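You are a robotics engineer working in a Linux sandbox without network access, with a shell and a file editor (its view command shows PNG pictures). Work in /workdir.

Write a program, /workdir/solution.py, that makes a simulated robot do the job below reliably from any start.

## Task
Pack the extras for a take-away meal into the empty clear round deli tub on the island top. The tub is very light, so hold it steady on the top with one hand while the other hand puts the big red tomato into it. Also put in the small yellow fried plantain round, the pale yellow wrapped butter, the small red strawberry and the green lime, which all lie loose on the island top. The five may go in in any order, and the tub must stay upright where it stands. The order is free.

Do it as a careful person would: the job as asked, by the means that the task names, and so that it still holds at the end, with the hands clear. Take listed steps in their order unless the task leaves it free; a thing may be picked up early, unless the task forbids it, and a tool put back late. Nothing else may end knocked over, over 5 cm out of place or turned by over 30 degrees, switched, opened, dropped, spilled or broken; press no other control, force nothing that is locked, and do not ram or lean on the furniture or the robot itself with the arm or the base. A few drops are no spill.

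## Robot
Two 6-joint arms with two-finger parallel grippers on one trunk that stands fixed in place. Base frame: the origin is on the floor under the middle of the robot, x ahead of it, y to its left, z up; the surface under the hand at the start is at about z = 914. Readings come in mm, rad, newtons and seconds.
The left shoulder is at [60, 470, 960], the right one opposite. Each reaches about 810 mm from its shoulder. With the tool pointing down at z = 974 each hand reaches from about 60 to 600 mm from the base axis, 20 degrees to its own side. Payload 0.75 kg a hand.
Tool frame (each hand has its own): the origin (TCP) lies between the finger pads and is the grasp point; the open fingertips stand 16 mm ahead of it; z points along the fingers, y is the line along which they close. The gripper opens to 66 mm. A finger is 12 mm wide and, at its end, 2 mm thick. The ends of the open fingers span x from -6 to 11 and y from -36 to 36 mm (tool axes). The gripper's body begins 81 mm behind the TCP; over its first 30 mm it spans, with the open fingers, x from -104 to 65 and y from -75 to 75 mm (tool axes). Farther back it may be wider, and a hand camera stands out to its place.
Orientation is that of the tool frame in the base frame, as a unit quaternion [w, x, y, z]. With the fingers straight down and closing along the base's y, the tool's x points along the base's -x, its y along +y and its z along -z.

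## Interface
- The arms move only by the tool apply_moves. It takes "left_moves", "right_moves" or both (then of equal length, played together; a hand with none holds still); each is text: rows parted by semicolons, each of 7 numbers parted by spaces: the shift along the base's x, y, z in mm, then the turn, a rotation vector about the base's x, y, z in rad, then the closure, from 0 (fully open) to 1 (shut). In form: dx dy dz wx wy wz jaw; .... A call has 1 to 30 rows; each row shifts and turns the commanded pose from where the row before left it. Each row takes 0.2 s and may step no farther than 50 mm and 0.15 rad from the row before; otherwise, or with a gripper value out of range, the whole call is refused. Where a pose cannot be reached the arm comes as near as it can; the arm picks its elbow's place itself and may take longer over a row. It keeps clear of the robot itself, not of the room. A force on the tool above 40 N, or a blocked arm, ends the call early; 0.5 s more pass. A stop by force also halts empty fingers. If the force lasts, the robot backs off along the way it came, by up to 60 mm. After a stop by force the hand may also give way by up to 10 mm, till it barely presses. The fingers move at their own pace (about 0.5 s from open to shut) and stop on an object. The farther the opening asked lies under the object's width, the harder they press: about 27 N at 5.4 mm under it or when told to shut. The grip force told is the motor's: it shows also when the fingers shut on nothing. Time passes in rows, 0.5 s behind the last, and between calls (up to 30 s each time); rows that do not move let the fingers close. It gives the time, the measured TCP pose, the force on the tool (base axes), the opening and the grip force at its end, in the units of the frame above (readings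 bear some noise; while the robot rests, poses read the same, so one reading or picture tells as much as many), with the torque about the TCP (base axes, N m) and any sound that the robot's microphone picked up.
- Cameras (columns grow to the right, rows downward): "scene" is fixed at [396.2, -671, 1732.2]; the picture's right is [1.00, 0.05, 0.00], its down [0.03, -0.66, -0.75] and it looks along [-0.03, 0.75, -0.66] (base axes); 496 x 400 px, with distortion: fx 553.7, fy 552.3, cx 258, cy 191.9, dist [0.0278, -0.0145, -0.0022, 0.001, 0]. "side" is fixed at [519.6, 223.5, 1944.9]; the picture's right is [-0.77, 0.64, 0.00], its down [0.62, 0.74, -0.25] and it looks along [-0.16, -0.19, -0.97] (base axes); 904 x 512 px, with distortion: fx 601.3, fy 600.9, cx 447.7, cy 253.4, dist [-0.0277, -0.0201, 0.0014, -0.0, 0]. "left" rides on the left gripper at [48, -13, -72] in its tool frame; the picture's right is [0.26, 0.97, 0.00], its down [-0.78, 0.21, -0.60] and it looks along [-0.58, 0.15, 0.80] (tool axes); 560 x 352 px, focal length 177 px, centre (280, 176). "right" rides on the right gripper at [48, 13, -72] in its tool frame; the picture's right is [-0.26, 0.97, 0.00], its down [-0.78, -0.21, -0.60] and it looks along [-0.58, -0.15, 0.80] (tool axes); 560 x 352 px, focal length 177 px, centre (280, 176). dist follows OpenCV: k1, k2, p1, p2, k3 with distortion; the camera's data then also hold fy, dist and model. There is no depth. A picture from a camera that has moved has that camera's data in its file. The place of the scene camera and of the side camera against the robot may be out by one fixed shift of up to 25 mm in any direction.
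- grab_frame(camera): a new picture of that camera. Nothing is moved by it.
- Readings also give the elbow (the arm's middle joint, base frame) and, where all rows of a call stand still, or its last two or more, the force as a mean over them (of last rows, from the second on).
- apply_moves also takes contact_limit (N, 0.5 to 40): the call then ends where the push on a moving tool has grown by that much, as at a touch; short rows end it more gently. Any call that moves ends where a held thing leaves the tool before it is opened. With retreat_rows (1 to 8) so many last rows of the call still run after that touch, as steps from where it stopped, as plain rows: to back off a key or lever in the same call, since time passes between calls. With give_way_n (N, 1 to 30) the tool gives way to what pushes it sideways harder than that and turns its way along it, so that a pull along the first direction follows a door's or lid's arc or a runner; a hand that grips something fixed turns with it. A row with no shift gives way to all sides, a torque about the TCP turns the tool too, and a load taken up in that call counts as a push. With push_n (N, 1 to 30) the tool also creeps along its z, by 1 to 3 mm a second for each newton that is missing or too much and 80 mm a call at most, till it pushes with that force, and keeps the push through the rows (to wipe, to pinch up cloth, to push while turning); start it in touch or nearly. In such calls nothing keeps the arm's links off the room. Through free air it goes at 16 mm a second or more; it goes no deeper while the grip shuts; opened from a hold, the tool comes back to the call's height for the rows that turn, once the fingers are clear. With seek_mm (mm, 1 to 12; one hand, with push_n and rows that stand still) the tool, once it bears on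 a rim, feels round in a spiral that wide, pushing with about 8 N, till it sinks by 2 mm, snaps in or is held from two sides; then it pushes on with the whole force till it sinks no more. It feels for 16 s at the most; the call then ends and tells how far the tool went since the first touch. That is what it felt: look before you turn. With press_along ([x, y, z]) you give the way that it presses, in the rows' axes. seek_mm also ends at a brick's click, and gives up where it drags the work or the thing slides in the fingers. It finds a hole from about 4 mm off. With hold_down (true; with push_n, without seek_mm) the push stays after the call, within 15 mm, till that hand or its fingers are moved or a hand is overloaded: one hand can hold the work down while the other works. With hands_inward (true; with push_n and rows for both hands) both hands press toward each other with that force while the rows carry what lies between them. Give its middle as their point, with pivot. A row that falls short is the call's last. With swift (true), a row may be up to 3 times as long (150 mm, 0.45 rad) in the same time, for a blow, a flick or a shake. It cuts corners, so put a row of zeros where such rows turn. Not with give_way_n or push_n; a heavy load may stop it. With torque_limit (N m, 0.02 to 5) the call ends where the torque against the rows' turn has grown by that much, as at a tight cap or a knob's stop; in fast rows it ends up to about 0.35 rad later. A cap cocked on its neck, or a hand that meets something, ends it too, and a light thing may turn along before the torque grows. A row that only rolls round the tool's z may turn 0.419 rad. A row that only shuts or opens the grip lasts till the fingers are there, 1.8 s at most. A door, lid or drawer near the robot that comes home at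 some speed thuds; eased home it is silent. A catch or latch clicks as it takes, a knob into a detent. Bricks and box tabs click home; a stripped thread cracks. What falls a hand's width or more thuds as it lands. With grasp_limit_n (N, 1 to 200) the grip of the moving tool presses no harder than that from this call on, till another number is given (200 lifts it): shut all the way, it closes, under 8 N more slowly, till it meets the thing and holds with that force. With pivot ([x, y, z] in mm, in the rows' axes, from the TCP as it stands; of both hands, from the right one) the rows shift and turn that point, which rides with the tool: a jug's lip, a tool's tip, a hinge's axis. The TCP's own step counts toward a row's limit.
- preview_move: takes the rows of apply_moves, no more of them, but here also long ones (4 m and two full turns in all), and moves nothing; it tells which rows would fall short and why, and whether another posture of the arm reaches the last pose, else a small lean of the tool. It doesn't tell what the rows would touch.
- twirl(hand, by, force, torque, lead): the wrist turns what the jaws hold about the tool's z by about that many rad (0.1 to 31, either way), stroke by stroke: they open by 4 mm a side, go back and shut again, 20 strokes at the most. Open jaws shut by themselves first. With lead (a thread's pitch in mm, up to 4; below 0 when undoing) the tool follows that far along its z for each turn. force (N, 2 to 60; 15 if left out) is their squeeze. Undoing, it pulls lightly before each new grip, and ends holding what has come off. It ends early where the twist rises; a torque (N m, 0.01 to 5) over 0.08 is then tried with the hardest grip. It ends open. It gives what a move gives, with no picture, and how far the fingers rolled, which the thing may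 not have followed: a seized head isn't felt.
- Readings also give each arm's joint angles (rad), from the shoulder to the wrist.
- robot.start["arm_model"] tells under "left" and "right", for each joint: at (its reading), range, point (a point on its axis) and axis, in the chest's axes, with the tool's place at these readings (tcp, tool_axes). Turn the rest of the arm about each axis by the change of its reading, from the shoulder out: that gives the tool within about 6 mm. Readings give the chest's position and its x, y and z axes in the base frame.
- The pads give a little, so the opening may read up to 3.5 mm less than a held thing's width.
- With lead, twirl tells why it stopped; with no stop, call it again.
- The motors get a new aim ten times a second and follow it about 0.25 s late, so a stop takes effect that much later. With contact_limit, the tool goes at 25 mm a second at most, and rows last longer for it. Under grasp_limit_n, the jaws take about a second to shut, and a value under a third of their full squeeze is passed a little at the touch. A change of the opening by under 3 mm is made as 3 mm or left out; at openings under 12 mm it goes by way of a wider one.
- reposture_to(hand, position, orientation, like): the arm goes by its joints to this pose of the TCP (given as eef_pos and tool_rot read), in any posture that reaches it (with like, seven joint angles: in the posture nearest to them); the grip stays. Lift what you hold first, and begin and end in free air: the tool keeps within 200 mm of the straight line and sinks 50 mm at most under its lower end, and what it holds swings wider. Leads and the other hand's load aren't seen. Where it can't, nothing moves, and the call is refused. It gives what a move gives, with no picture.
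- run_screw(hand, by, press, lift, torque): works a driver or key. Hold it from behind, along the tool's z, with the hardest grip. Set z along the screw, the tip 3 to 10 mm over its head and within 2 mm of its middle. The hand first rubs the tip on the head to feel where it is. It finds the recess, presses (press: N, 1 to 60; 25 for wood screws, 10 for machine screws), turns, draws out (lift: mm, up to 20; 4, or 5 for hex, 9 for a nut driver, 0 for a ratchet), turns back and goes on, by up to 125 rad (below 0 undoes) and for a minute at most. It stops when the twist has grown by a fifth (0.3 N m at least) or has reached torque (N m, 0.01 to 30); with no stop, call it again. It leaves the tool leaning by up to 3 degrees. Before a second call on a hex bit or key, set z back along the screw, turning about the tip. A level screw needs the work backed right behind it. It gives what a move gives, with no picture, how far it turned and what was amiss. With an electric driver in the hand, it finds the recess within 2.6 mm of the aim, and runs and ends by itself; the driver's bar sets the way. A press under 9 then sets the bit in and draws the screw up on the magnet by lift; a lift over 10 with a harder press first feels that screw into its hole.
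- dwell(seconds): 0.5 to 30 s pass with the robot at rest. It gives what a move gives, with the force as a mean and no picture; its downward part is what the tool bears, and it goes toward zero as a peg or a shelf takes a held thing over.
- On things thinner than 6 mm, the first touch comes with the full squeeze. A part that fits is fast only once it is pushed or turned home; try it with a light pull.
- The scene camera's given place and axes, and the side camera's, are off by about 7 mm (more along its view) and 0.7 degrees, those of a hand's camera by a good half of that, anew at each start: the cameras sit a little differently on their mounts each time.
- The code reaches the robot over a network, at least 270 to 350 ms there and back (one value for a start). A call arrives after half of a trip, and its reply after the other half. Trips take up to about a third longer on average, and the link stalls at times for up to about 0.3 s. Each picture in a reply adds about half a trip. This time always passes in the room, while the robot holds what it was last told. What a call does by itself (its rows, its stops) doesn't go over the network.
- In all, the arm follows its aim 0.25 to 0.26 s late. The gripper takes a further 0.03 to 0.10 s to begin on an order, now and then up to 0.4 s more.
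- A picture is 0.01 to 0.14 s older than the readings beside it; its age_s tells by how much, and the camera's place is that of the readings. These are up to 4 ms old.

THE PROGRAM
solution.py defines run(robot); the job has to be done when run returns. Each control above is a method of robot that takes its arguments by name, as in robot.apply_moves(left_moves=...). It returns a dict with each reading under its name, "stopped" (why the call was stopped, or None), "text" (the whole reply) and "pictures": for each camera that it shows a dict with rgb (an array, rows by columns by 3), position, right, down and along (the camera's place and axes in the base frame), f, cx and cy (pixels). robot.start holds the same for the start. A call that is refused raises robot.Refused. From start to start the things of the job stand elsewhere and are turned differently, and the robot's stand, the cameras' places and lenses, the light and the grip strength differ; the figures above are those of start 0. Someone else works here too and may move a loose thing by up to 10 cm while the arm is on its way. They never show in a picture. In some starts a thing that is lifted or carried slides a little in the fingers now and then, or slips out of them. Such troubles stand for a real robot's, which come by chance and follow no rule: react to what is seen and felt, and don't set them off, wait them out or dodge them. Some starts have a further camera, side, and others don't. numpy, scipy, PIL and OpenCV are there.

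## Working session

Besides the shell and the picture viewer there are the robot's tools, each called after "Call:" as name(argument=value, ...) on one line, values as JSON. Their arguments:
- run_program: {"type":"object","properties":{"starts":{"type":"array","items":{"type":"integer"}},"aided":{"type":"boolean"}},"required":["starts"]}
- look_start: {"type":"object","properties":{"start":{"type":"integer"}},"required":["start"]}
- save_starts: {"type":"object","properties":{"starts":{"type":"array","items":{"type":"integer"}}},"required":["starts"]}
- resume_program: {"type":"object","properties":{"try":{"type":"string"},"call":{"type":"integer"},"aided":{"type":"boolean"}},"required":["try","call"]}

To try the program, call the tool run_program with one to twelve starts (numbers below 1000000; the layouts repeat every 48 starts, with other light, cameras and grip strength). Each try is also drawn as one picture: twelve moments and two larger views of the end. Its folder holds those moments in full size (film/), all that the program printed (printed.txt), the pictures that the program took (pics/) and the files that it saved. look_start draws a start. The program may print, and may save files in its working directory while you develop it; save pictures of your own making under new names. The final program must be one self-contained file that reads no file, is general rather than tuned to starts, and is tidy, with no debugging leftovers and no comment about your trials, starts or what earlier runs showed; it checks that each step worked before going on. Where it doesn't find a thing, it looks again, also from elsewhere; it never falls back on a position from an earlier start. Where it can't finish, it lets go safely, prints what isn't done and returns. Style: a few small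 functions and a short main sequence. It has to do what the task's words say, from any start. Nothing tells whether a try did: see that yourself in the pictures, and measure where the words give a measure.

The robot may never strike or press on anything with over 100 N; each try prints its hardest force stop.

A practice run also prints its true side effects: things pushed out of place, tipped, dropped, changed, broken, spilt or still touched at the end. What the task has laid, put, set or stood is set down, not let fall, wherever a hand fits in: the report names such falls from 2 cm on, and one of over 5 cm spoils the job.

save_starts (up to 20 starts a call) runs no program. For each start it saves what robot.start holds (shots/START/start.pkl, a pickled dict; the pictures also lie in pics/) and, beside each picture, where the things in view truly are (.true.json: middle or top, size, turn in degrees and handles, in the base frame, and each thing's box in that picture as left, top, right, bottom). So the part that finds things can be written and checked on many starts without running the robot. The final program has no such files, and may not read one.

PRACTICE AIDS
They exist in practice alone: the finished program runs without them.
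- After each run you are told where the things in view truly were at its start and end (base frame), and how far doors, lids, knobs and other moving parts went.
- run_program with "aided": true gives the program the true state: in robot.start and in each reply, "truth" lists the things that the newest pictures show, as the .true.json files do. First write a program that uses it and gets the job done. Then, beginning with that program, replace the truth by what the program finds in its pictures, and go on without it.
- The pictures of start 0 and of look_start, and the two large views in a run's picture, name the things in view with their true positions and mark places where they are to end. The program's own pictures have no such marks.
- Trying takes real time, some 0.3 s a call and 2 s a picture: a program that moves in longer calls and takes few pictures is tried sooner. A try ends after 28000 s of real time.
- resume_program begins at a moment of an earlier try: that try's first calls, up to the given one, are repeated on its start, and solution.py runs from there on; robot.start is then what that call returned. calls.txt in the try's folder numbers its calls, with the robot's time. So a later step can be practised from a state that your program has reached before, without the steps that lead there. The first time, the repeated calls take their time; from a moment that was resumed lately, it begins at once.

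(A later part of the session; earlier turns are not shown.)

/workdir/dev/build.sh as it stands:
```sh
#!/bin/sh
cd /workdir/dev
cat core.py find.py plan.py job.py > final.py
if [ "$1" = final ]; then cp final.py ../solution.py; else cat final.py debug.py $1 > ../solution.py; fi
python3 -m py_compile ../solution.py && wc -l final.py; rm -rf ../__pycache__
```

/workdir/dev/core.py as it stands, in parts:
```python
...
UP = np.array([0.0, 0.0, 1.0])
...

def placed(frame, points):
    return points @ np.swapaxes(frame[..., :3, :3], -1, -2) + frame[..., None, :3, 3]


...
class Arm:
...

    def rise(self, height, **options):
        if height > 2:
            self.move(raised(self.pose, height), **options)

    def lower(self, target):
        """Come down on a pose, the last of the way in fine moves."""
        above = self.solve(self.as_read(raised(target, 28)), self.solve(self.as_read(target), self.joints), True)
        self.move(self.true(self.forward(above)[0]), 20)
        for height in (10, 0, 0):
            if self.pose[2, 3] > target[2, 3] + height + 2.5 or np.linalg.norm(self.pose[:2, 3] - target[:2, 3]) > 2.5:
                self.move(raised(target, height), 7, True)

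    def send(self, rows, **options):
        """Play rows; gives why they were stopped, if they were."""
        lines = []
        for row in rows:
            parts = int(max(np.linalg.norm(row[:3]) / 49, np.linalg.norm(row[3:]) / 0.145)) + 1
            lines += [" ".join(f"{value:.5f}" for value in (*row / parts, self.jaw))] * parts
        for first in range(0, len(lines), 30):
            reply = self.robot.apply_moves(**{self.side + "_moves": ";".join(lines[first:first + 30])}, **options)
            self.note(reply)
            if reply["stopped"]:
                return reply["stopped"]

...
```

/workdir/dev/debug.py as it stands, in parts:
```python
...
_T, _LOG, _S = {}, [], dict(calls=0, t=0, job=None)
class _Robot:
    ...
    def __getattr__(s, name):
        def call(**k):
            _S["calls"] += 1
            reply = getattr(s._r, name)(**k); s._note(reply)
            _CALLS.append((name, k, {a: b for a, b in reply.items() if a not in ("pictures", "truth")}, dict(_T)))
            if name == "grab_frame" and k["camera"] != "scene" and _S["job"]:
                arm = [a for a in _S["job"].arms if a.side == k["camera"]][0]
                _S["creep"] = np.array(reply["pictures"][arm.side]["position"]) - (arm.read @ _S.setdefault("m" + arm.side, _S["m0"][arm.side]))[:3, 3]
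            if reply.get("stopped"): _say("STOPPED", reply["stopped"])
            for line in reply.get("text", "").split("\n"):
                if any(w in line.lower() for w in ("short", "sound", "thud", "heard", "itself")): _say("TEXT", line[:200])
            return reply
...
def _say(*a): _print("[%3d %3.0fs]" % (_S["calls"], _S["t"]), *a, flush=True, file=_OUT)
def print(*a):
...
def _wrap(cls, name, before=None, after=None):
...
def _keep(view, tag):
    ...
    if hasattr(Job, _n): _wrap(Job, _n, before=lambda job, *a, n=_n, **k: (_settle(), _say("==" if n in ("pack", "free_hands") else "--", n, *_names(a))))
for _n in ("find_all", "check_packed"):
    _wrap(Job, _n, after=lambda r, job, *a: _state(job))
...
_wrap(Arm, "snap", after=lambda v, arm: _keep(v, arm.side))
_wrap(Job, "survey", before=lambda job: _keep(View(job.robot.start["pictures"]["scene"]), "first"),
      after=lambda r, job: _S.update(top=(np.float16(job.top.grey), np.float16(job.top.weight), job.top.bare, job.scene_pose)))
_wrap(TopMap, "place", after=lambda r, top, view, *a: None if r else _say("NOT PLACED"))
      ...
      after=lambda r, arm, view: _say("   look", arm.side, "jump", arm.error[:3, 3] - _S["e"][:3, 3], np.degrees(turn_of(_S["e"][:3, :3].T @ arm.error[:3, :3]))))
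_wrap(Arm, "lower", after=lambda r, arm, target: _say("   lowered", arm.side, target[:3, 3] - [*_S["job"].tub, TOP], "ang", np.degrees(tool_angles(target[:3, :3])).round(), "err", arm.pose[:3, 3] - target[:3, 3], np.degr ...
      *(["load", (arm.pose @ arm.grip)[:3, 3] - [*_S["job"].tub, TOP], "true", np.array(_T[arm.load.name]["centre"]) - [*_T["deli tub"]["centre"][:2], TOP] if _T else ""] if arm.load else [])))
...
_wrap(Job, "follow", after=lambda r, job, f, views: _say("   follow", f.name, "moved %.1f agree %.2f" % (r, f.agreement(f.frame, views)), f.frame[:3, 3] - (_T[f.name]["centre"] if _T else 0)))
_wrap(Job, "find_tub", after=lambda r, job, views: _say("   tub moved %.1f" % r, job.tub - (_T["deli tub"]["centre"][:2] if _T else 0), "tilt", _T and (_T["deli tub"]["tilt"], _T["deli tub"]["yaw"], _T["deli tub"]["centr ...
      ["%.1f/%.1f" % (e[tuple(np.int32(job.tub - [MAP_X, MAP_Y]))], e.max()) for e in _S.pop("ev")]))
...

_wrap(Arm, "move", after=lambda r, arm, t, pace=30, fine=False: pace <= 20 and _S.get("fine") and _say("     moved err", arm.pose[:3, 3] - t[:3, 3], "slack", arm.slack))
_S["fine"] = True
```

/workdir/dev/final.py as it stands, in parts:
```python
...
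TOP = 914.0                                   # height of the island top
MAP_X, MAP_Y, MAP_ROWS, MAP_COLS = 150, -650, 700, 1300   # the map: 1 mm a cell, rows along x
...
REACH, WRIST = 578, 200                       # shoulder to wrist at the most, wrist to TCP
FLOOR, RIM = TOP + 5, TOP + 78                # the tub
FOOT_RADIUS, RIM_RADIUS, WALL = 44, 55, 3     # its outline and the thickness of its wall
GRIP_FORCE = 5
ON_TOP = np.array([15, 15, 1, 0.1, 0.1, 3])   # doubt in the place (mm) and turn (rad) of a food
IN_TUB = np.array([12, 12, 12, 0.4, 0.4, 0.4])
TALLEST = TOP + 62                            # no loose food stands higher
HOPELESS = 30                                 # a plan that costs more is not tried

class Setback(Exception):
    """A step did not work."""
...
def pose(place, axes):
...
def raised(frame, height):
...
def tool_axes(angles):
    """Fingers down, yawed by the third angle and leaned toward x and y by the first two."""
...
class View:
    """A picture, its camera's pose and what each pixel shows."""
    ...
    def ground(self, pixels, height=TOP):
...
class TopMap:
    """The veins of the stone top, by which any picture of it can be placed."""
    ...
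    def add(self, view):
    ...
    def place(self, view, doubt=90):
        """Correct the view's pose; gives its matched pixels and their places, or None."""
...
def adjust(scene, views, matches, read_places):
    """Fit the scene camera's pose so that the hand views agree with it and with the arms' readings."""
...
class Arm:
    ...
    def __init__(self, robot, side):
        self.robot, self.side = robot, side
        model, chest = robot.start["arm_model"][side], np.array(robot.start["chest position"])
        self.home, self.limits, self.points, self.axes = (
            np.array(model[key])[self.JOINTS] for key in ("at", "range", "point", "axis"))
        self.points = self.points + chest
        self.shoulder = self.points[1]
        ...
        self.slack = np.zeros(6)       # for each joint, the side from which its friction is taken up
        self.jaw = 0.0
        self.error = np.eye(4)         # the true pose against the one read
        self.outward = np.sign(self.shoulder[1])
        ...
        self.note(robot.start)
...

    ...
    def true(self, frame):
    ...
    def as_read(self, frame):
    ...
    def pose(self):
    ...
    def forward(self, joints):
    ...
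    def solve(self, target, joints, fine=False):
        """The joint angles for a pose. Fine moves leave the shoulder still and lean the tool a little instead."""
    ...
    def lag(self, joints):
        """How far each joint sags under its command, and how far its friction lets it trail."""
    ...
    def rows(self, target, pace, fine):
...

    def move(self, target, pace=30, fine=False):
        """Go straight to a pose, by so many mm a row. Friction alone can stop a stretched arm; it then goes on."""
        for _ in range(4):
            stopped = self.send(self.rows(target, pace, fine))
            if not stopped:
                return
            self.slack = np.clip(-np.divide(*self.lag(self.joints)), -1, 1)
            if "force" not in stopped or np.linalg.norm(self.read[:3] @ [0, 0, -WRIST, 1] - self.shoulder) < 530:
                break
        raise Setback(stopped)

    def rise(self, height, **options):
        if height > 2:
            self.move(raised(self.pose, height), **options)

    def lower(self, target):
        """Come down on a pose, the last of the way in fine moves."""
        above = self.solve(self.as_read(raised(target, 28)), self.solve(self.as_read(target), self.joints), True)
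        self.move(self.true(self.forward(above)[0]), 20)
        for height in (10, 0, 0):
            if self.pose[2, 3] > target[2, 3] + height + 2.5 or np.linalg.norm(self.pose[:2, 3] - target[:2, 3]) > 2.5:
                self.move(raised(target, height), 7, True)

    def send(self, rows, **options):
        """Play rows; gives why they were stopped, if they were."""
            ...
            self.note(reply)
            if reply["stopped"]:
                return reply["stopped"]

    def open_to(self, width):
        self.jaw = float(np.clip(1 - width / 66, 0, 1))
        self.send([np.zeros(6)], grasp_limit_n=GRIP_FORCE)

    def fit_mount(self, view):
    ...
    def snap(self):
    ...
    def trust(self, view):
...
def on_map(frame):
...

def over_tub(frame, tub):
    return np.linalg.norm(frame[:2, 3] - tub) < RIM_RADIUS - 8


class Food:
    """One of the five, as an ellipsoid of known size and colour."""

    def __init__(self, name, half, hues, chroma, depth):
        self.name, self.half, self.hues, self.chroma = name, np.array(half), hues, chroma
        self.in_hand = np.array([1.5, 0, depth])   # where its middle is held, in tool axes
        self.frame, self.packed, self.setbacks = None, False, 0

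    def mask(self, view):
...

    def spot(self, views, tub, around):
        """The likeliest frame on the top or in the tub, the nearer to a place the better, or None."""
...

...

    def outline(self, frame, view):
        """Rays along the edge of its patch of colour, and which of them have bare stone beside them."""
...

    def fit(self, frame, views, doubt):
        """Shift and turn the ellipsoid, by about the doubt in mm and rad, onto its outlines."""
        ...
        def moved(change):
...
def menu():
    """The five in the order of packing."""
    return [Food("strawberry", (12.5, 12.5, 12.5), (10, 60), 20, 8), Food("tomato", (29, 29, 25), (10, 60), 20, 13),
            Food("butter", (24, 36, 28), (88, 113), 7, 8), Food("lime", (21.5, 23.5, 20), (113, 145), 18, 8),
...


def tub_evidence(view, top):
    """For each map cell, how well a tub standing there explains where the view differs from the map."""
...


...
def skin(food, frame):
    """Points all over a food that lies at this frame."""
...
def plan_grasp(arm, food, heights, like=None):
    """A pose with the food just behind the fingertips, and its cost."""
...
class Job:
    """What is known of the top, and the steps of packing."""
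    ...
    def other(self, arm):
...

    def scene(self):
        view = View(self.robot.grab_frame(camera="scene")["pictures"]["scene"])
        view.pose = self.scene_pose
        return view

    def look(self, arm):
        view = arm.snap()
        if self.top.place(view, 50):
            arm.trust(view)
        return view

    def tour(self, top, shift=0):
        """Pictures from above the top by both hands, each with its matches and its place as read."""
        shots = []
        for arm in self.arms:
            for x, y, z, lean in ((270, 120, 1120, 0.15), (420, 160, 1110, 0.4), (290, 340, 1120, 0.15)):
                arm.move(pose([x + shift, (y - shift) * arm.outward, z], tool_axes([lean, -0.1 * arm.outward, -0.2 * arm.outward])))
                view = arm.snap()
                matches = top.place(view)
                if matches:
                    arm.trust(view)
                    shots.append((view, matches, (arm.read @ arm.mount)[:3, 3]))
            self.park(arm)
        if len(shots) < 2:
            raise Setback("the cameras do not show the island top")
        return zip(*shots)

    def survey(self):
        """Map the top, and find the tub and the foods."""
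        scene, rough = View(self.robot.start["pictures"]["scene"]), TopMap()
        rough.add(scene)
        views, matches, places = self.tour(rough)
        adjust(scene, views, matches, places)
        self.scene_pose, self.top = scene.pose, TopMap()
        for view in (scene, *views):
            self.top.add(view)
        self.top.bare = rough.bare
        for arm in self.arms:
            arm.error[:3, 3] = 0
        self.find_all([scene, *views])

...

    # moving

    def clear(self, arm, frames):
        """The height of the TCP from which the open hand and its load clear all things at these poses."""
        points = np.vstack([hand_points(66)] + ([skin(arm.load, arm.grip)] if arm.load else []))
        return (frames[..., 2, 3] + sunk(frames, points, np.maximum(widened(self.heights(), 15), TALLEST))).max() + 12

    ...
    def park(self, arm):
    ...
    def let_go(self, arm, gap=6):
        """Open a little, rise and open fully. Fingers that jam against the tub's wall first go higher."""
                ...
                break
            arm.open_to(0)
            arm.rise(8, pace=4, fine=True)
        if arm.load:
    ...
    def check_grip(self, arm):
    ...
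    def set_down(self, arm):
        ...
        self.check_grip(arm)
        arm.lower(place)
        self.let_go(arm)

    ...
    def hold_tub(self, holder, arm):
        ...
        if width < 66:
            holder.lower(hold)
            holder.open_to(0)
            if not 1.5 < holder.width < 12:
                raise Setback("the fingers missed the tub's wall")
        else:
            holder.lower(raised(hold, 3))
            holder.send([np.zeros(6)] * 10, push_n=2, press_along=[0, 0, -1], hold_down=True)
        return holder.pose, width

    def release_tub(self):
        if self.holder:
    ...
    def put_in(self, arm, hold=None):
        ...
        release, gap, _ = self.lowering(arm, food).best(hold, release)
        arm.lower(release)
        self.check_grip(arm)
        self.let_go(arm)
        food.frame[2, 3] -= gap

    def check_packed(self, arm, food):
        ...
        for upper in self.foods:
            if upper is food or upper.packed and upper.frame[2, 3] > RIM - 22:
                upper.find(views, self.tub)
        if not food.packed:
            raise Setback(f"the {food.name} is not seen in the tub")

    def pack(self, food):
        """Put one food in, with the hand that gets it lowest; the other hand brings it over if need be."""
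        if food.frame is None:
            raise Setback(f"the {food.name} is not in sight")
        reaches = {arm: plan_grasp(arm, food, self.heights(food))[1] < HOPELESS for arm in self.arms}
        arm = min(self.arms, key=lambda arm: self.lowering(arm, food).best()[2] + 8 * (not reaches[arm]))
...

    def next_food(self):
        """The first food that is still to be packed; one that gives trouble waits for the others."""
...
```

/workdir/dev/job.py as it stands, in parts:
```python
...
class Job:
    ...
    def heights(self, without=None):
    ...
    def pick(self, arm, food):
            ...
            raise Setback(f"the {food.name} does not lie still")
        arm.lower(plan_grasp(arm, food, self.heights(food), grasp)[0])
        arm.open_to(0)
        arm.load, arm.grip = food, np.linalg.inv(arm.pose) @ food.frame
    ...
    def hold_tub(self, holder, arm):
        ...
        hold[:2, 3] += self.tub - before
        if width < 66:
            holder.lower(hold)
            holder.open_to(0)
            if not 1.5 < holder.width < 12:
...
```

```bash
cd /workdir/dev; mkdir -p old2; cp core.py find.py plan.py job.py debug.py old2/; python3 - <<'E'
import re
def sub(fn, old, new, count=1):
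    s=open(fn).read(); assert s.count(old)>=1,(fn,old); open(fn,'w').write(s.replace(old,new,count))
sub('core.py','GRIP_FORCE = 5\n','')
sub('core.py','''        self.jaw = 0.0
''','''        self.jaw, self.force = 0.0, 5
''')
sub('core.py','''    def move(self, target, pace=30, fine=False):
        """Go straight to a pose, by so many mm a row. Friction alone can stop a stretched arm; it then goes on."""
        for _ in range(4):
            stopped = self.send(self.rows(target, pace, fine))
            if not stopped:
                return
            self.slack = np.clip(-np.divide(*self.lag(self.joints)), -1, 1)
            if "force" not in stopped or np.linalg.norm(self.read[:3] @ [0, 0, -WRIST, 1] - self.shoulder) < 530:
                break
        raise Setback(stopped)
''','''    def move(self, target, pace=30, fine=False):
        """Go straight to a pose, by so many mm a row. Friction alone can stop a stretched arm; it then goes on."""
        for _ in range(4):
            stopped = self.send(self.rows(target, pace, fine))
            if not stopped:
                return
            if np.linalg.norm(self.read[:3] @ [0, 0, -WRIST, 1] - self.shoulder) < 530:
                break
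        raise Setback(stopped)

    def feel(self, target, pace, fine=False):
        """Go down to a pose with care; gives whether it got there. Friction can feel like a touch, so it tries again."""
        for _ in range(4):
            height = self.read[2, 3]
            if not self.send(self.rows(target, pace, fine), contact_limit=TOUCH):
                return True
            if _ and height - self.read[2, 3] < 3:
                break
        return False
''')
sub('core.py','''        """Come down on a pose, the last of the way in fine moves."""
        above = self.solve(self.as_read(raised(target, 28)), self.solve(self.as_read(target), self.joints), True)
        self.move(self.true(self.forward(above)[0]), 20)
        for height in (10, 0, 0):
            if self.pose[2, 3] > target[2, 3] + height + 2.5 or np.linalg.norm(self.pose[:2, 3] - target[:2, 3]) > 2.5:
                self.move(raised(target, height), 7, True)
''','''        """Come down on a pose, or on what stands less than the slack in its way; the last of the way in fine moves."""
        above = self.solve(self.as_read(raised(target, 28)), self.solve(self.as_read(target), self.joints), True)
        free = self.feel(self.true(self.forward(above)[0]), 20)
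        for height in (10, 0, 0):
            if free and (self.pose[2, 3] > target[2, 3] + height + 2.5 or np.linalg.norm(self.pose[:2, 3] - target[:2, 3]) > 2.5):
                free = self.feel(raised(target, height), 5, True)
        if self.pose[2, 3] > target[2, 3] + slack:
            raise Setback("something is in the hand's way")
''')
sub('core.py','def lower(self, target):','def lower(self, target, slack=9):')
sub('core.py','''            if reply["stopped"]:
                return reply["stopped"]
''','''            if reply["stopped"]:
                self.slack = np.clip(-np.divide(*self.lag(self.joints)), -1, 1)
                if "left the tool" in reply["stopped"]:
                    food, self.load = self.load, None
                    raise Setback(f"the {food.name if food else 'tub'} slipped from the fingers")
                return reply["stopped"]
''')
sub('core.py','grasp_limit_n=GRIP_FORCE','grasp_limit_n=self.force')
sub('core.py','HOPELESS = 30 ','TOUCH = 10                                    # the growth in force, N, that counts as a touch\nHOPELESS = 30 ')

s=open('find.py').read()
a=s.index('    def spot(self'); b=s.index('    def outline(self')
s=s[:a]+'''    def sightings(self, views, tub):
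        """Frames on the top or in the tub that fit a patch of its colour, each with its agreement."""
        for view in views:
            _, _, stats, middles = cv2.connectedComponentsWithStats(self.mask(view))
            for (area, middle), height in itertools.product(zip(stats[1:, 4], middles[1:]), (0, 20, 40, 60)):
                frame = pose(view.ground(middle[None], TOP + self.half[2] + height)[0], np.eye(3))
                sight = frame[:3, 3] - view.pose[:3, 3]
                depth = max(sight @ view.pose[:3, 2], 0)
                radius = np.sqrt(area / np.pi * depth ** 3 / np.linalg.norm(sight)) / view.lens[0, 0]
                if 0.7 < radius / self.half.mean() < 1.35 and (over_tub(frame, tub) if height else on_map(frame)):
                    if all(apart(frame, other) > 40 for other in self.lookalikes):
                        yield frame, self.agreement(frame, views)

    def note_lookalikes(self, views, tub):
        """Remember other things of its colour and size, so as never to take one of them for it."""
        self.lookalikes = [frame for frame, agreement in self.sightings(views, tub)
                           if agreement > 0.45 and apart(frame, self.frame) > 130 and not over_tub(frame, tub)]

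    def strayed(self, views, tub):
        return any(agreement > 0.6 and not over_tub(frame, tub) for frame, agreement in self.sightings(views, tub))

    def find(self, views, tub):
        """Find it anew, or where it was last; gives whether the views show it."""
        frame, around = self.frame, tub if self.frame is None else self.frame[:2, 3]
        found, agreement = max(self.sightings(views, tub), default=(None, 0),
                               key=lambda seen: seen[1] - np.linalg.norm(seen[0][:2, 3] - around) / 2000)
        if agreement > (0.4 if frame is None else max(self.agreement(frame, views) + 0.15, 0.4)):
            frame = found if frame is None else pose(found[:3, 3], frame[:3, :3])
        if frame is not None and over_tub(frame, tub):
            frame = self.fit(frame, views, IN_TUB)
        elif frame is not None:
            frame = self.fit(raised(frame, TOP + self.half[2] - frame[2, 3]), views, ON_TOP)
        seen = frame is not None and self.agreement(frame, views) > 0.33
        if seen or not self.packed:
            self.frame, self.packed = frame if seen else None, seen and over_tub(frame, tub)
        return seen

'''+s[b:]
s=s.replace('''def over_tub(''','''def apart(frame, other):
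    return np.linalg.norm(frame[:2, 3] - other[:2, 3])


def over_tub(''')
s=s.replace('hues, chroma, depth):','hues, chroma, depth, force):').replace('''        self.frame, self.packed, self.setbacks = None, False, 0
''','''        self.force = force                         # the grip that holds it without harm, N
        self.frame, self.packed, self.tries, self.lookalikes = None, False, 0, []
''')
a=s.index('    return [Food("strawberry"'); b=s.index('def tub_evidence')
s=s[:a]+'''    return [Food("strawberry", (12.5, 12.5, 12.5), (10, 60), 20, depth=8, force=5),
            Food("tomato", (29, 29, 25), (10, 60), 20, depth=13, force=8),
            Food("butter", (24, 36, 28), (88, 113), 7, depth=1, force=10),
            Food("lime", (21.5, 23.5, 20), (113, 145), 18, depth=8, force=8),
            Food("plantain", (19.5, 19.5, 15), (60, 93), 12, depth=9, force=7)]


'''+s[b:]
open('find.py','w').write(s)

s=open('job.py').read()
a=s.index('    def scene(self'); b=s.index('    # moving')
s=s[:a]+'''    def scene(self):
        view = View(self.robot.grab_frame(camera="scene")["pictures"]["scene"])
        view.pose = view.pose if self.scene_pose is None else self.scene_pose
        return view

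    def look(self, arm):
        view = arm.snap()
        if self.top.place(view, 50):
            arm.trust(view)
        return view

    def tour(self, top, shift):
        """Pictures from above the top by both hands, each with its matches and its place as read."""
        shots = []
        for arm in self.arms:
            for x, y, z, lean in ((270, 120, 1120, 0.15), (420, 160, 1110, 0.4), (290, 340, 1120, 0.15)):
                arm.move(pose([x + shift, (y - shift) * arm.outward, z], tool_axes([lean, -0.1 * arm.outward, -0.2 * arm.outward])))
                view = arm.snap()
                matches = top.place(view)
                if matches:
                    arm.trust(view)
                    shots.append((view, matches, (arm.read @ arm.mount)[:3, 3]))
            self.park(arm)
        if len(shots) < 2:
            raise Setback("the cameras do not show the island top")
        return zip(*shots)

    def survey(self, shift):
        """Map the top, from places shifted by so many mm, and find the tub and the foods."""
        scene, rough, first = self.scene(), TopMap(), self.top is None
        rough.add(scene)
        views, matches, places = self.tour(rough, shift)
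        adjust(scene, views, matches, places)
        self.scene_pose, self.top, views = scene.pose, TopMap(), [scene, *views]
        for view in views:
            self.top.add(view)
        self.top.bare = rough.bare
        for arm in self.arms:
            arm.error[:3, 3] = 0
        self.find_tub(views, 130)
        for food in self.foods:
            if (not food.packed or food.strayed(views, self.tub)) and food.find(views, self.tub) and first:
                food.note_lookalikes(views, self.tub)

    def find_tub(self, views, far=25):
        """Find the tub no farther than this from where it was; gives how far it has moved."""
        evidence = sum(tub_evidence(view, self.top) for view in views)
        if self.tub is not None:
            x, y = np.ogrid[MAP_X:MAP_X + MAP_ROWS, MAP_Y:MAP_Y + MAP_COLS]
            doubt = np.interp(np.hypot(x - self.tub[0], y - self.tub[1]), [0, 4, 12, far, far + 5], [0, 1, 3, 3, 50])
            evidence = evidence - doubt * np.sqrt(len(views))
        before, self.tub = self.tub, np.unravel_index(evidence.argmax(), evidence.shape) + np.array([MAP_X, MAP_Y], float)
        shift = self.tub - (self.tub if before is None else before)
        for food in self.foods:
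            if food.packed:
                food.frame[:2, 3] += shift
        return np.linalg.norm(shift)

    def follow(self, food, views):
        """Find a loose food again; gives how far it has moved."""
        before = food.frame
        if not food.find(views, self.tub) or food.packed:
            raise Setback(f"the {food.name} is not where it was")
        return apart(food.frame, before)

'''+s[b:]
s=s.replace('[skin(arm.load, arm.grip)] if arm.load','[skin(arm.load, arm.grip) + [0, 0, 15]] if arm.load')
s=s.replace('''        arm.open_to(0)
        arm.load, arm.grip = food,''','''        arm.force = food.force
        arm.open_to(0)
        arm.load, arm.grip = food,''')
s=s.replace('''        arm.lower(place)
''','''        arm.lower(place, 25)
''')
s=s.replace('''            holder.lower(hold)
            holder.open_to(0)
            if not 1.5 < holder.width < 12:
                raise Setback("the fingers missed the tub's wall")
''','''            holder.lower(hold)
            holder.force = 5
            holder.open_to(0)
''').replace('''hold_down=True)
''','''hold_down=True)
        if holder.pose[2, 3] < hold[2, 3] - 14 or width < 66 and not 1.5 < holder.width < 12:
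            raise Setback("the fingers missed the tub")
''')
s=s.replace('''        arm.lower(release)
        self.check_grip(arm)
        self.let_go(arm)
        food.frame[2, 3] -= gap
''','''        arm.lower(release, 20)
        self.check_grip(arm)
        self.let_go(arm)
        food.frame, food.packed = raised(food.frame, -gap), True
''')
s=s.replace('''            if upper is food or upper.packed and upper.frame[2, 3] > RIM - 22:
                upper.find(views, self.tub)
        if not food.packed:
''','''            if upper is not food and upper.packed and upper.frame[2, 3] > RIM - 22:
                upper.find(views, self.tub)
        if not (food.find(views, self.tub) and food.packed):
''')
s=s.replace('''        if food.frame is None:
            raise Setback(f"the {food.name} is not in sight")
''','''        food.tries += 1
        if food.frame is None:
            raise Setback(f"the {food.name} is not in sight")
''')
a=s.index('    def next_food(self')
s=s[:a]+'''    def waiting(self):
        """The foods that are still to be packed; one that gives trouble waits for the others."""
        return sorted((food for food in self.foods if not food.packed and food.tries < 6), key=lambda food: food.tries // 3)


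def attempt(step, *arguments):
    """Whether the step worked."""
    try:
        step(*arguments)
        return True
    except Setback as setback:
        print("Setback:", setback)
        return False


def run(robot):
    job = Job(robot)
    for shift in [0, 20, -20, 40] * 4:
        if attempt(job.survey, shift):
            if not job.waiting():
                break
            all(attempt(job.pack, food) for food in job.waiting())
        any(attempt(job.free_hands) for _ in range(3))
    for food in job.foods:
        if not food.packed:
            print(f"Not done: the {food.name} is not in the tub.")
'''
open('job.py','w').write(s)

sub('debug.py','''for _n in ("find_all", "check_packed"):''','''for _n in ("survey", "check_packed"):''')
sub('debug.py','''before=lambda job: _keep(View(job.robot.start["pictures"]["scene"]), "first"),
      after=lambda r, job: _S.update(top=(np.float16(job.top.grey), np.float16(job.top.weight), job.top.bare, job.scene_pose)))''','''before=lambda job, s: _say("== survey"),
      after=lambda r, job, s: _S.setdefault("top", (np.float16(job.top.grey), np.float16(job.top.weight), job.top.bare, job.scene_pose)))''')
sub('debug.py','after=lambda r, arm, target: _say("   lowered"','after=lambda r, arm, target, *a: _say("   lowered"')
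sub('debug.py','after=lambda r, job, views: _say("   tub moved','after=lambda r, job, views, *a: _say("   tub moved')
sub('debug.py','''_wrap(Arm, "move", after=lambda r, arm, t, pace=30, fine=False: pace <= 20 and _S.get("fine") and _say("     moved err", arm.pose[:3, 3] - t[:3, 3], "slack", arm.slack))
_S["fine"] = True''','''_wrap(Arm, "feel", after=lambda r, arm, t, pace=30, fine=False: _say("     felt", r, "err", arm.pose[:3, 3] - t[:3, 3], "slack", arm.slack))''')
sub('debug.py','''_say("STOPPED", reply["stopped"])''','''_say("STOPPED", reply["stopped"][:150], *[(reply[s + "_eef_pos"], reply[s + "_contact_force"]) for s in ("left", "right") if s + "_moves" in k])''')
E
./build.sh; python3 -m pyflakes final.py 2>&1 | head
```

```text
1017 final.py
python3.13: No module named pyflakes
```

Call:
run_program(starts=[0,8,15,20], aided=true)

```text
start 0: the program ran to its end; ended at 921 s after 468 calls; force stops 0; side effects: tomato on the floor; picture: runs/017_start0/film.png
truly, at the start (base frame, mm): empty deli tub middle [529.0, 170.0, 953.0], turned 136.0 degrees; tomato middle [384.0, 342.0, 938.0], turned 67.0 degrees; fried plantain round middle [392.0, 190.0, 928.0], turned -23.0 degrees; wrapped butter middle [456.0, 34.0, 945.0], turned 88.0 degrees; hulled strawberry middle [407.0, -147.0, 927.0], turned -29.0 degrees; lime middle [509.0, -140.0, 933.0], turned -121.0 degrees; lid middle [598.0, -475.0, 1032.0], turned 180.0 degrees; yogurt tub middle [598.0, -475.0, 974.0], turned 180.0 degrees; empty blue sachet middle [510.0, -665.0, 925.0], turned -150.0 degrees; lid middle [683.0, -393.0, 1113.0], turned -170.0 degrees; vacuum flask lid middle [684.0, -558.0, 1071.0], turned 155.0 degrees; folded salmon slice middle [517.0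, -771.0, 981.0], turned 85.0 degrees; oil bottle middle [683.0, -393.0, 1016.0], turned -170.0 degrees; vacuum flask middle [685.0, -555.0, 989.0], turned 155.0 degrees; folded salmon slice middle [523.0, -788.0, 965.0], turned 116.0 degrees; folded salmon slice middle [441.0, -841.0, 981.0], turned 164.0 degrees
truly, at the end (base frame, mm): empty deli tub middle [529.0, 170.0, 953.0], turned 136.0 degrees; tomato middle [346.0, 231.0, 28.0], turned 107.0 degrees; fried plantain round middle [365.0, -61.0, 932.0], turned -96.0 degrees; wrapped butter middle [465.0, 27.0, 945.0], turned 73.0 degrees; hulled strawberry middle [407.0, -147.0, 927.0], turned -29.0 degrees; lime middle [509.0, -140.0, 933.0], turned -121.0 degrees; lid middle [598.0, -475.0, 1032.0], turned 180.0 degrees; yogurt tub middle [598.0, -475.0, 974.0], turned 180.0 degrees; empty blue sachet middle [510.0, -665.0, 925.0], turned -150.0 degrees; lid middle [683.0, -393.0, 1113.0], turned -170.0 degrees; kitchen scale tare button middle [644.0, 455.0, 933.0], slid to -0.0 (shut 0.0, open 2.0); oil bottle middle [683.0, -393.0, 1016.0], turned -170.0 degrees; vacuum flask lid middle [684.0, -558.0, 1071.0], turned 155.0 degrees; cutlery top drawer middle [472.0, -545.0, 751.0], slid to 0.0 (shut 0.0, open 298.0); folded salmon slice middle [517.0, -771.0, 981.0], turned 85.0 degrees; vacuum flask middle [685.0, -555.0, 989.0], turned 155.0 degrees
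truly, parts that move: lunch box drawer slides from 0 (shut) to 298 (open) mm: 0 at the start, 0 to 0 on the way, 0 at the end; kitchen scale tare button slides from 0 (shut) to 2 (open) mm: -0 at the start, -0 to -0 on the way, -0 at the end; probe thermometer on button slides from 0 (shut) to 3 (open) mm: -0 at the start, -0 to -0 on the way, -0 at the end; cutlery top drawer slides from 0 (shut) to 298 (open) mm: 0 at the start, 0 to 0 on the way, 0 at the end; linen top drawer slides from 0 (shut) to 298 (open) mm: -0 at the start, -0 to -0 on the way, -0 at the end; kitchen timer start button slides from 0 (shut) to 3 (open) mm: -0 at the start, -0 to -0 on the way, -0 at the end
[20] Setback: something is in the hand's way
[45] Setback: something is in the hand's way
[70] Setback: something is in the hand's way
[96] Setback: something is in the hand's way
[123] Setback: something is in the hand's way
[164] Setback: something is in the hand's way
[174] Setback: something is in the hand's way
[180] Setback: something is in the hand's way
[185] Setback: something is in the hand's way
[201] Setback: the tomato slipped from the fingers
[225] Setback: something is in the hand's way
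[250] Setback: something is in the hand's way
[275] Setback: something is in the hand's way
[300] Setback: something is in the hand's way
[326] Setback: something is in the hand's way
[353] Setback: something is in the hand's way
[381] Setback: something is in the hand's way
[416] Setback: something is in the hand's way
[423] Setback: something is in the hand's way
[428] Setback: something is in the hand's way
[432] Setback: something is in the hand's way
[452] Setback: something is in the hand's way
[457] Setback: something is in the hand's way
[468] Not done: the strawberry is not in the tub.
[468] Not done: the tomato is not in the tub.
[468] Not done: the butter is not in the tub.
[468] Not done: the lime is not in the tub.
[468] Not done: the plantain is not in the tub.

start 8: the program ran to its end; ended at 906 s after 486 calls; force stops 0; side effects: none; picture: runs/017_start8/film.png
truly, at the start (base frame, mm): empty deli tub middle [518.0, 38.0, 953.0], turned 122.0 degrees; tomato middle [425.0, 186.0, 938.0], turned 141.0 degrees; fried plantain round middle [399.0, -55.0, 928.0], turned -70.0 degrees; wrapped butter middle [474.0, -172.0, 945.0], turned 54.0 degrees; hulled strawberry middle [640.0, -236.0, 927.0], turned -99.0 degrees; lime middle [392.0, -313.0, 933.0], turned -39.0 degrees; kitchen timer start button middle [616.0, 631.0, 948.0], slid to -0.0 (shut 0.0, open 3.0); kitchen timer dial middle [630.0, 668.0, 954.0], turned to 0.0 degrees (shut 0.0, open 270.0); lunch box drawer middle [473.0, -115.0, 768.0], slid to 0.0 (shut 0.0, open 298.0)
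truly, at the end (base frame, mm): empty deli tub middle [518.0, 38.0, 953.0], turned 122.0 degrees; tomato middle [386.0, 40.0, 938.0], turned 169.0 degrees; fried plantain round middle [399.0, -55.0, 928.0], turned -70.0 degrees; wrapped butter middle [341.0, -15.0, 945.0], turned 3.0 degrees; hulled strawberry middle [640.0, -236.0, 927.0], turned -99.0 degrees; lime middle [354.0, -173.0, 933.0], turned -34.0 degrees; lid middle [598.0, -625.0, 1032.0], turned 180.0 degrees; yogurt tub middle [598.0, -625.0, 974.0], turned 180.0 degrees; lid middle [683.0, -543.0, 1113.0], turned -170.0 degrees; kitchen scale tare button middle [644.0, 305.0, 933.0], slid to -0.0 (shut 0.0, open 2.0); kitchen timer start button middle [616.0, 631.0, 948.0], slid to -0.0 (shut 0.0, open 3.0); oil bottle middle [683.0, -543.0, 1016.0], turned -170.0 degrees
truly, parts that move: kitchen timer start button slides from 0 (shut) to 3 (open) mm: -0 at the start, -0 to -0 on the way, -0 at the end; kitchen timer dial turns from 0 (shut) to 270 (open) degrees: 0 at the start, 0 to 0 on the way, 0 at the end; lunch box drawer slides from 0 (shut) to 298 (open) mm: 0 at the start, 0 to 0 on the way, 0 at the end; kitchen scale tare button slides from 0 (shut) to 2 (open) mm: -0 at the start, -0 to -0 on the way, -0 at the end; probe thermometer on button slides from 0 (shut) to 3 (open) mm: -0 at the start, -0 to -0 on the way, -0 at the end; linen top drawer slides from 0 (shut) to 298 (open) mm: -0 at the start, -0 to -0 on the way, -0 at the end
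[25] Setback: something is in the hand's way
[51] Setback: something is in the hand's way
[76] Setback: something is in the hand's way
[113] Setback: something is in the hand's way
[127] Setback: something is in the hand's way
[159] Setback: something is in the hand's way
[184] Setback: something is in the hand's way
[230] Setback: something is in the hand's way
[255] Setback: something is in the hand's way
[281] Setback: something is in the hand's way
[326] Setback: something is in the hand's way
[352] Setback: something is in the hand's way
[377] Setback: something is in the hand's way
[404] Setback: something is in the hand's way
[430] Setback: something is in the hand's way
[456] Setback: something is in the hand's way
[481] Setback: something is in the hand's way
[486] Not done: the strawberry is not in the tub.
[486] Not done: the tomato is not in the tub.
[486] Not done: the butter is not in the tub.
[486] Not done: the lime is not in the tub.
[486] Not done: the plantain is not in the tub.

start 15: the program ran to its end; ended at 879 s after 464 calls; force stops 0; side effects: none; picture: runs/017_start15/film.png
truly, at the start (base frame, mm): empty deli tub middle [465.0, 122.0, 953.0], turned -33.0 degrees; tomato middle [316.0, 62.0, 938.0], turned 0.0 degrees; fried plantain round middle [342.0, -20.0, 928.0], turned -102.0 degrees; wrapped butter middle [353.0, -181.0, 945.0], turned -57.0 degrees; hulled strawberry middle [467.0, -252.0, 927.0], turned 166.0 degrees; lime middle [455.0, -182.0, 933.0], turned -174.0 degrees; lid middle [633.0, -443.0, 1113.0], turned -170.0 degrees; lid middle [548.0, -525.0, 1032.0], turned 180.0 degrees
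truly, at the end (base frame, mm): empty deli tub middle [465.0, 122.0, 953.0], turned -33.0 degrees; tomato middle [327.0, 70.0, 938.0], turned -7.0 degrees; fried plantain round middle [342.0, -20.0, 928.0], turned -102.0 degrees; wrapped butter middle [353.0, -181.0, 945.0], turned -57.0 degrees; hulled strawberry middle [467.0, -252.0, 927.0], turned 166.0 degrees; lime middle [467.0, -75.0, 936.0], turned 5.0 degrees; lid middle [548.0, -525.0, 1032.0], turned 180.0 degrees; yogurt tub middle [548.0, -525.0, 974.0], turned 180.0 degrees; lid middle [633.0, -443.0, 1113.0], turned -170.0 degrees; kitchen scale tare button middle [594.0, 405.0, 933.0], slid to -0.0 (shut 0.0, open 2.0); oil bottle middle [633.0, -443.0, 1016.0], turned -170.0 degrees; vacuum flask lid middle [633.0, -608.0, 1071.0], turned 155.0 degrees; empty blue sachet middle [460.0, -715.0, 925.0], turned -150.0 degrees; vacuum flask middle [635.0, -605.0, 989.0], turned 155.0 degrees; kitchen scale middle [680.0, 460.0, 923.0], turned -90.0 degrees; cutlery top drawer middle [421.0, -595.0, 751.0], slid to 0.0 (shut 0.0, open 298.0)
truly, parts that move: lunch box drawer slides from 0 (shut) to 298 (open) mm: 0 at the start, 0 to 0 on the way, 0 at the end; kitchen scale tare button slides from 0 (shut) to 2 (open) mm: -0 at the start, -0 to -0 on the way, -0 at the end; probe thermometer on button slides from 0 (shut) to 3 (open) mm: -0 at the start, -0 to -0 on the way, -0 at the end; cutlery top drawer slides from 0 (shut) to 298 (open) mm: 0 at the start, 0 to 0 on the way, 0 at the end; kitchen timer start button slides from 0 (shut) to 3 (open) mm: -0 at the start, -0 to -0 on the way, -0 at the end
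[20] Setback: something is in the hand's way
[45] Setback: something is in the hand's way
[71] Setback: something is in the hand's way
[107] Setback: something is in the hand's way
[120] Setback: something is in the hand's way
[124] Setback: something is in the hand's way
[129] Setback: something is in the hand's way
[144] Setback: the tomato is not in sight
[176] Setback: something is in the hand's way
[202] Setback: something is in the hand's way
[228] Setback: something is in the hand's way
[253] Setback: something is in the hand's way
[305] Setback: something is in the hand's way
[331] Setback: something is in the hand's way
[356] Setback: something is in the hand's way
[381] Setback: something is in the hand's way
[406] Setback: something is in the hand's way
[432] Setback: something is in the hand's way
[458] Setback: something is in the hand's way
[464] Not done: the strawberry is not in the tub.
[464] Not done: the tomato is not in the tub.
[464] Not done: the butter is not in the tub.
[464] Not done: the lime is not in the tub.
[464] Not done: the plantain is not in the tub.

start 20: the program ran to its end; ended at 865 s after 443 calls; force stops 0; side effects: none; picture: runs/017_start20/film.png
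truly, at the start (base frame, mm): empty deli tub middle [584.0, 32.0, 953.0], turned -118.0 degrees; tomato middle [387.0, 107.0, 938.0], turned 15.0 degrees; fried plantain round middle [526.0, -81.0, 928.0], turned -164.0 degrees; wrapped butter middle [426.0, -318.0, 945.0], turned 127.0 degrees; hulled strawberry middle [701.0, -197.0, 927.0], turned -132.0 degrees; lime middle [479.0, -208.0, 933.0], turned -21.0 degrees
truly, at the end (base frame, mm): empty deli tub middle [584.0, 32.0, 953.0], turned -118.0 degrees; tomato middle [388.0, 105.0, 938.0], turned 16.0 degrees; fried plantain round middle [526.0, -83.0, 928.0], turned -164.0 degrees; wrapped butter middle [406.0, -3.0, 934.0], turned 108.0 degrees; hulled strawberry middle [701.0, -197.0, 927.0], turned -132.0 degrees; lime middle [427.0, -113.0, 934.0], turned -17.0 degrees; lid middle [648.0, -575.0, 1032.0], turned 180.0 degrees; yogurt tub middle [648.0, -575.0, 974.0], turned 180.0 degrees; lid middle [733.0, -493.0, 1113.0], turned -170.0 degrees
truly, parts that move: kitchen scale tare button slides from 0 (shut) to 2 (open) mm: -0 at the start, -0 to -0 on the way, -0 at the end; lunch box drawer slides from 0 (shut) to 298 (open) mm: 0 at the start, 0 to 0 on the way, 0 at the end; probe thermometer on button slides from 0 (shut) to 3 (open) mm: -0 at the start, -0 to -0 on the way, -0 at the end; cutlery top drawer slides from 0 (shut) to 298 (open) mm: 0 at the start, 0 to 0 on the way, 0 at the end
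[20] Setback: something is in the hand's way
[45] Setback: something is in the hand's way
[70] Setback: something is in the hand's way
[95] Setback: something is in the hand's way
[125] Setback: the tomato slipped from the fingers
[150] Setback: something is in the hand's way
[176] Setback: something is in the hand's way
[211] Setback: something is in the hand's way
[245] Setback: something is in the hand's way
[279] Setback: something is in the hand's way
[311] Setback: something is in the hand's way
[336] Setback: something is in the hand's way
[362] Setback: something is in the hand's way
[388] Setback: something is in the hand's way
[413] Setback: something is in the hand's way
[438] Setback: something is in the hand's way
[443] Not done: the strawberry is not in the tub.
[443] Not done: the tomato is not in the tub.
[443] Not done: the butter is not in the tub.
[443] Not done: the lime is not in the tub.
[443] Not done: the plantain is not in the tub.
```

```bash
cd /workdir; grep -v -e "look left" -e "look right" runs/017_start8/log.txt | cut -c1-260 | sed -n 5,24p;  grep -v -e "look left" -e "look right" runs/017_start8/log.txt | cut -c1-260 | awk '{split($0,a,/[][ ]+/); if (a[2]>=95 && a[2]<=135) print}'; python3 dev/d9.py '017*'
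```

```text
[ 15  24s] -- pick right strawberry
[ 18  34s]    follow strawberry moved 0.7 agree 0.89 [-1.5 -1.7 -1.4]
[ 19  37s] STOPPED stopped in row 1 (right hand): the force on the tool changed by as much as was asked; the commanded pose now lies on the row's line, as far along as t ([641.0, -236.7, 1011.9], [-24.5, -9.4, -8.4])
[ 20  40s] STOPPED stopped in row 3 (right hand): the force on the tool changed by as much as was asked; the commanded pose now lies on the row's line, as far along as t ([636.6, -237.6, 988.0], [-22.4, -10.2, -7.5])
[ 21  41s]      felt True err [0.6 2.  8. ] slack [ 1.  1.  1. -1. -1.  1.]
[ 22  42s] STOPPED stopped in row 1 (right hand): the force on the tool changed by as much as was asked; the commanded pose now lies on the row's line, as far along as t ([635.9, -236.8, 971.6], [3.2, 1.7, 1.6])
[ 23  44s] STOPPED stopped in row 2 (right hand): the force on the tool changed by as much as was asked; the commanded pose now lies on the row's line, as far along as t ([635.9, -236.8, 966.8], [9.5, 5.9, 0.8])
[ 24  45s] STOPPED stopped in row 1 (right hand): the force on the tool changed by as much as was asked; the commanded pose now lies on the row's line, as far along as t ([635.7, -236.9, 960.6], [7.4, 4.4, 1.4])
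[ 25  46s] STOPPED stopped in row 1 (right hand): the force on the tool changed by as much as was asked; the commanded pose now lies on the row's line, as far along as t ([636.1, -236.4, 955.3], [6.6, 3.8, 0.6])
[ 25  46s]      felt False err [-0.   2.2  8.6] slack [-0.  1.  1.  0. -1.  0.]
[ 25  46s] PRINT Setback: something is in the hand's way
[ 25  46s] == free_hands
[ 31  55s] == survey
[ 46  80s]    tub moved 0.0 [-2. -4.] tilt (0, 122.0, [518.0, 38.0, 953.0]) ['9.6/11.3', '11.7/11.7', '6.8/8.4', '0.0/3.9', '5.2/5.2', '8.0/8.3', '0.0/3.8']
[ 46  80s] tub [516.  34.] err [-2. -4.] tilt 0 | stra e[-1. -3. -1.] | toma e[-1. -5. -1.] | butt e[-3. -2. -5.] | lime e[-0. -2.  1.] | plan e[-1. -3. -0.]
[ 46  80s] == pack strawberry
[ 46  80s] -- pick right strawberry
[ 49  90s]    follow strawberry moved 1.0 agree 0.89 [-1.5 -2.4 -1.4]
[ 50  93s] STOPPED stopped in row 1 (right hand): the force on the tool changed by as much as was asked; the commanded pose now lies on the row's line, as far along as t ([638.2, -238.7, 1000.0], [-13.8, -6.5, -6.4])
[ 51  94s] STOPPED stopped in row 1 (right hand): the force on the tool changed by as much as was asked; the commanded pose now lies on the row's line, as far along as t ([636.9, -239.3, 998.8], [-15.0, -6.3, -6.9])
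[ 96 173s]    tub moved 1.0 [-2. -4.] tilt (0, 122.0, [518.0, 38.0, 953.0]) ['9.7/11.6', '13.3/14.2', '9.4/10.6', '-0.0/3.6', '9.7/9.7', '8.7/9.1', '-0.0/3.2']
[ 96 173s] tub [516.  34.] err [-2. -4.] tilt 0 | stra e[-0. -3. -1.] | toma e[-0. -5. -0.] | butt e[-2. -2. -5.] | lime e[ 0. -2.  1.] | plan e[-1. -3. -0.]
[ 96 173s] == pack tomato
[ 96 173s] -- pick left tomato
[ 99 183s]    follow tomato moved 0.7 agree 0.91 [ 0.3 -4.4  0.8]
[100 187s]      felt True err [ 0.9  0.6 -1.3] slack [-1.  1.  1.  1. -1. -1.]
[101 189s]      felt True err [ 1.2 -1.1  1.4] slack [-0.3  0.   1.   1.  -1.  -1. ]
[102 190s]      felt True err [0.6 0.3 1.7] slack [-0.  0.  1.  0. -1.  1.]
[102 190s]    lowered left [-89.2 147.6  37.8] ang [-0. -0.  0.] err [0.6 0.3 1.7] [0.3 0.  0.1] F 11
[103 192s]    jaw left 0.0 -> 56.6 6.0
[104 194s] -- hold_tub right left
[107 200s]    jaw right 30.0 -> 30.0 0.1
[110 205s]    tub moved 2.0 [ 0. -4.] tilt (0, 122.0, [518.0, 38.0, 953.0]) ['3.9/4.2', '8.5/9.1']
[111 209s]      felt True err [ 1.1 -1.1 -3.1] slack [-1.  1.  1.  1. -1. -1.]
[112 211s] STOPPED stopped in row 2 (right hand): the force on the tool changed by as much as was asked; the commanded pose now lies on the row's line, as far along as t ([568.3, -1.8, 1021.0], [6.0, 4.3, 0.1])
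[113 212s] STOPPED stopped in row 1 (right hand): the force on the tool changed by as much as was asked; the commanded pose now lies on the row's line, as far along as t ([567.7, -1.1, 1020.2], [2.2, 2.0, 0.6])
[113 212s]      felt False err [ 1.1 -0.1  9.5] slack [-0.  1.  1. -0. -1.  0.]
[113 212s] PRINT Setback: something is in the hand's way
[113 212s] == free_hands
[116 216s]    jaw right 48.0 -> 48.3 0.0
[120 224s] -- set_down left
[123 230s] STOPPED stopped in row 1 (left hand): the force on the tool changed by as much as was asked; the commanded pose now lies on the row's line, as far along as th ([373.6, 37.7, 1036.7], [-10.2, 16.8, -12.0])
[124 233s]      felt True err [-0.6 -3.5 10.6] slack [ 1.  1.  1.  1. -1.  1.]
[125 234s] STOPPED stopped in row 3 (left hand): the force on the tool changed by as much as was asked; the commanded pose now lies on the row's line, as far along as th ([370.4, 31.2, 986.2], [-6.2, 11.8, -8.2])
[126 236s] STOPPED stopped in row 3 (left hand): the force on the tool changed by as much as was asked; the commanded pose now lies on the row's line, as far along as th ([370.9, 32.7, 980.1], [-7.5, 13.9, -9.0])
[127 237s] STOPPED stopped in row 3 (left hand): the force on the tool changed by as much as was asked; the commanded pose now lies on the row's line, as far along as th ([372.5, 30.3, 978.7], [8.3, -15.1, 4.3])
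[127 237s]      felt False err [ 0.8 -3.3 15.3] slack [ 0.   1.   1.   0.  -0.5  0. ]
[127 237s] PRINT Setback: something is in the hand's way
[127 237s] == free_hands
[128 239s] -- set_down left
[131 245s]      felt True err [0.6 1.5 3.8] slack [-0.5  1.   1.  -0.8 -1.   1. ]
[132 246s] STOPPED stopped in row 3 (left hand): the force on the tool changed by as much as was asked; the commanded pose now lies on the row's line, as far along as th ([372.4, 33.6, 976.9], [-8.3, 12.9, -8.4])
[133 248s] STOPPED stopped in row 3 (left hand): the force on the tool changed by as much as was asked; the commanded pose now lies on the row's line, as far along as th ([373.5, 31.3, 976.9], [0.5, -1.1, -0.9])
[133 248s]      felt False err [ 1.2  0.5 13.3] slack [ 0.   1.   1.   0.  -0.6  0. ]
[133 248s]    lowered left [-144.4   -1.8   40.4] ang [17. -1. -0.] err [ 1.2  0.5 23.3] [-0.2 -0.1  0.3] F 2 load [-141.    -1.6   51.2] true [-141.    0.   49.]
[134 249s]    jaw left 61.1 -> 61.2 0.0
/017_start0 201 slid tomato [ 3.  6. 24.] -> [-572.  250.  837.] w 53.0 25.8 f 4.9 z 218 -> 136 X
/017_start0 201 MOVED butter [456.  34. 945.] -> [465.  27. 945.] hands [106. 519.] [array([ 452.,   30., 1050.]), array([ 287., -425., 1128.])]
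/017_start0 202 MOVED tomato [333. 216.  29.] -> [346. 231.  28.] hands [1045. 1273.] [array([ 452.,   30., 1050.]), array([ 287., -425., 1128.])]
/017_start0 448 slid plantain [0. 3. 9.] -> [ 6.  4. 14.] w 34.7 34.3 f 6.1 z 219 -> 115 
/017_start0 454 slid plantain [ 6.  4. 14.] -> [-3.  4. 12.] w 34.3 34.3 f 6.0 z 130 -> 114 
/017_start0 calls 468 carry moves 55
017_start15 115 slid tomato [ 3. -2. 15.] -> [ 2.  6. 16.] w 55.1 55.1 f 5.6 z 211 -> 148 
017_start15 145 slid tomato [ 3. -1. 16.] -> [ 1.  6. 17.] w 55.1 55.1 f 5.3 z 217 -> 127 
017_start15 calls 464 carry moves 36
017_start20 125 slid tomato [ 3. -1. 21.] -> [ 5. -1. 50.] w 51.7 30.4 f 6.4 z 45 -> 74 X
017_start20 calls 443 carry moves 20
/017_start8 calls 486 carry moves 27
```

```bash
cd /workdir/dev; python3 - <<'E'
def sub(fn, old, new, count=1):
    s=open(fn).read(); assert s.count(old)>=1,(fn,old); open(fn,'w').write(s.replace(old,new,count))
s=open('core.py').read()
a=s.index('    def feel(self'); b=s.index('    def send(self')
s=s[:a]+'''    def rise(self, height, **options):
        if height > 2:
            self.move(raised(self.pose, height), **options)

    def hover(self, target, height=28):
        """Come to a place above a pose from which fine moves reach it."""
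        above = self.solve(self.as_read(raised(target, height)), self.solve(self.as_read(target), self.joints), True)
        self.move(self.true(self.forward(above)[0]), 20)

    def lower(self, target, leeway=0):
        """Come down on a pose in fine moves, or on something that stands within the leeway above it."""
        for height in (16, 7, 0, 0, 0):
            if self.pose[2, 3] > target[2, 3] + height + 2.5 or not height and apart(self.pose, target) > 2.5:
                self.move(raised(target, height), 7, True)
            short = self.pose[2, 3] - target[2, 3] - height
            if short > 9:
                self.send([np.r_[short * UP, 0, 0, 0]])
                if short + height > leeway:
                    raise Setback("something is in the hand's way")
                return

'''+s[b:]
s=s.replace('TOUCH = 10                                    # the growth in force, N, that counts as a touch\n','')
s=s.replace('''def placed(''','''def apart(frame, other):
    return np.linalg.norm(frame[:2, 3] - other[:2, 3])


def placed(''')
open('core.py','w').write(s)
sub('find.py','''def apart(frame, other):
    return np.linalg.norm(frame[:2, 3] - other[:2, 3])


''','')
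sub('find.py','depth=13','depth=11')
sub('job.py','''        arm.lower(plan_grasp(arm, food, self.heights(food), grasp)[0])
''','''        grasp, _ = plan_grasp(arm, food, self.heights(food), grasp)
        arm.hover(grasp, 2 * food.half[2] - food.in_hand[2] / 2 - 15)
        if food.agreement(food.frame, [arm.snap()]) < 0.45:
            raise Setback(f"the {food.name} is not between the fingers")
        arm.lower(grasp)
''')
sub('job.py','''        arm.lower(place, 25)
''','''        arm.hover(place)
        arm.lower(place, 30)
''')
sub('job.py','''        if width < 66:
            holder.lower(hold)
''','''        holder.hover(hold)
        if width < 66:
            holder.lower(hold)
''')
sub('job.py','''        arm.lower(release, 20)
''','''        arm.hover(release)
        arm.lower(release, 25)
''')
sub('job.py','arm.hover(grasp, 2 * food.half[2] - food.in_hand[2] / 2 - 15)','arm.hover(grasp, max(food.half[2] + 15 - food.in_hand[2], 25))')
sub('debug.py','''_wrap(Arm, "feel", after=lambda r, arm, t, pace=30, fine=False: _say("     felt", r, "err", arm.pose[:3, 3] - t[:3, 3], "slack", arm.slack))''','''_wrap(Arm, "move", after=lambda r, arm, t, pace=30, fine=False: pace <= 20 and _say("     moved err", arm.pose[:3, 3] - t[:3, 3], "slack", arm.slack))
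_wrap(Food, "agreement", after=lambda r, f, frame, views: len(views) == 1 and _say("   between %.2f" % r))''')
E
./build.sh
```

```text
1020 final.py
```

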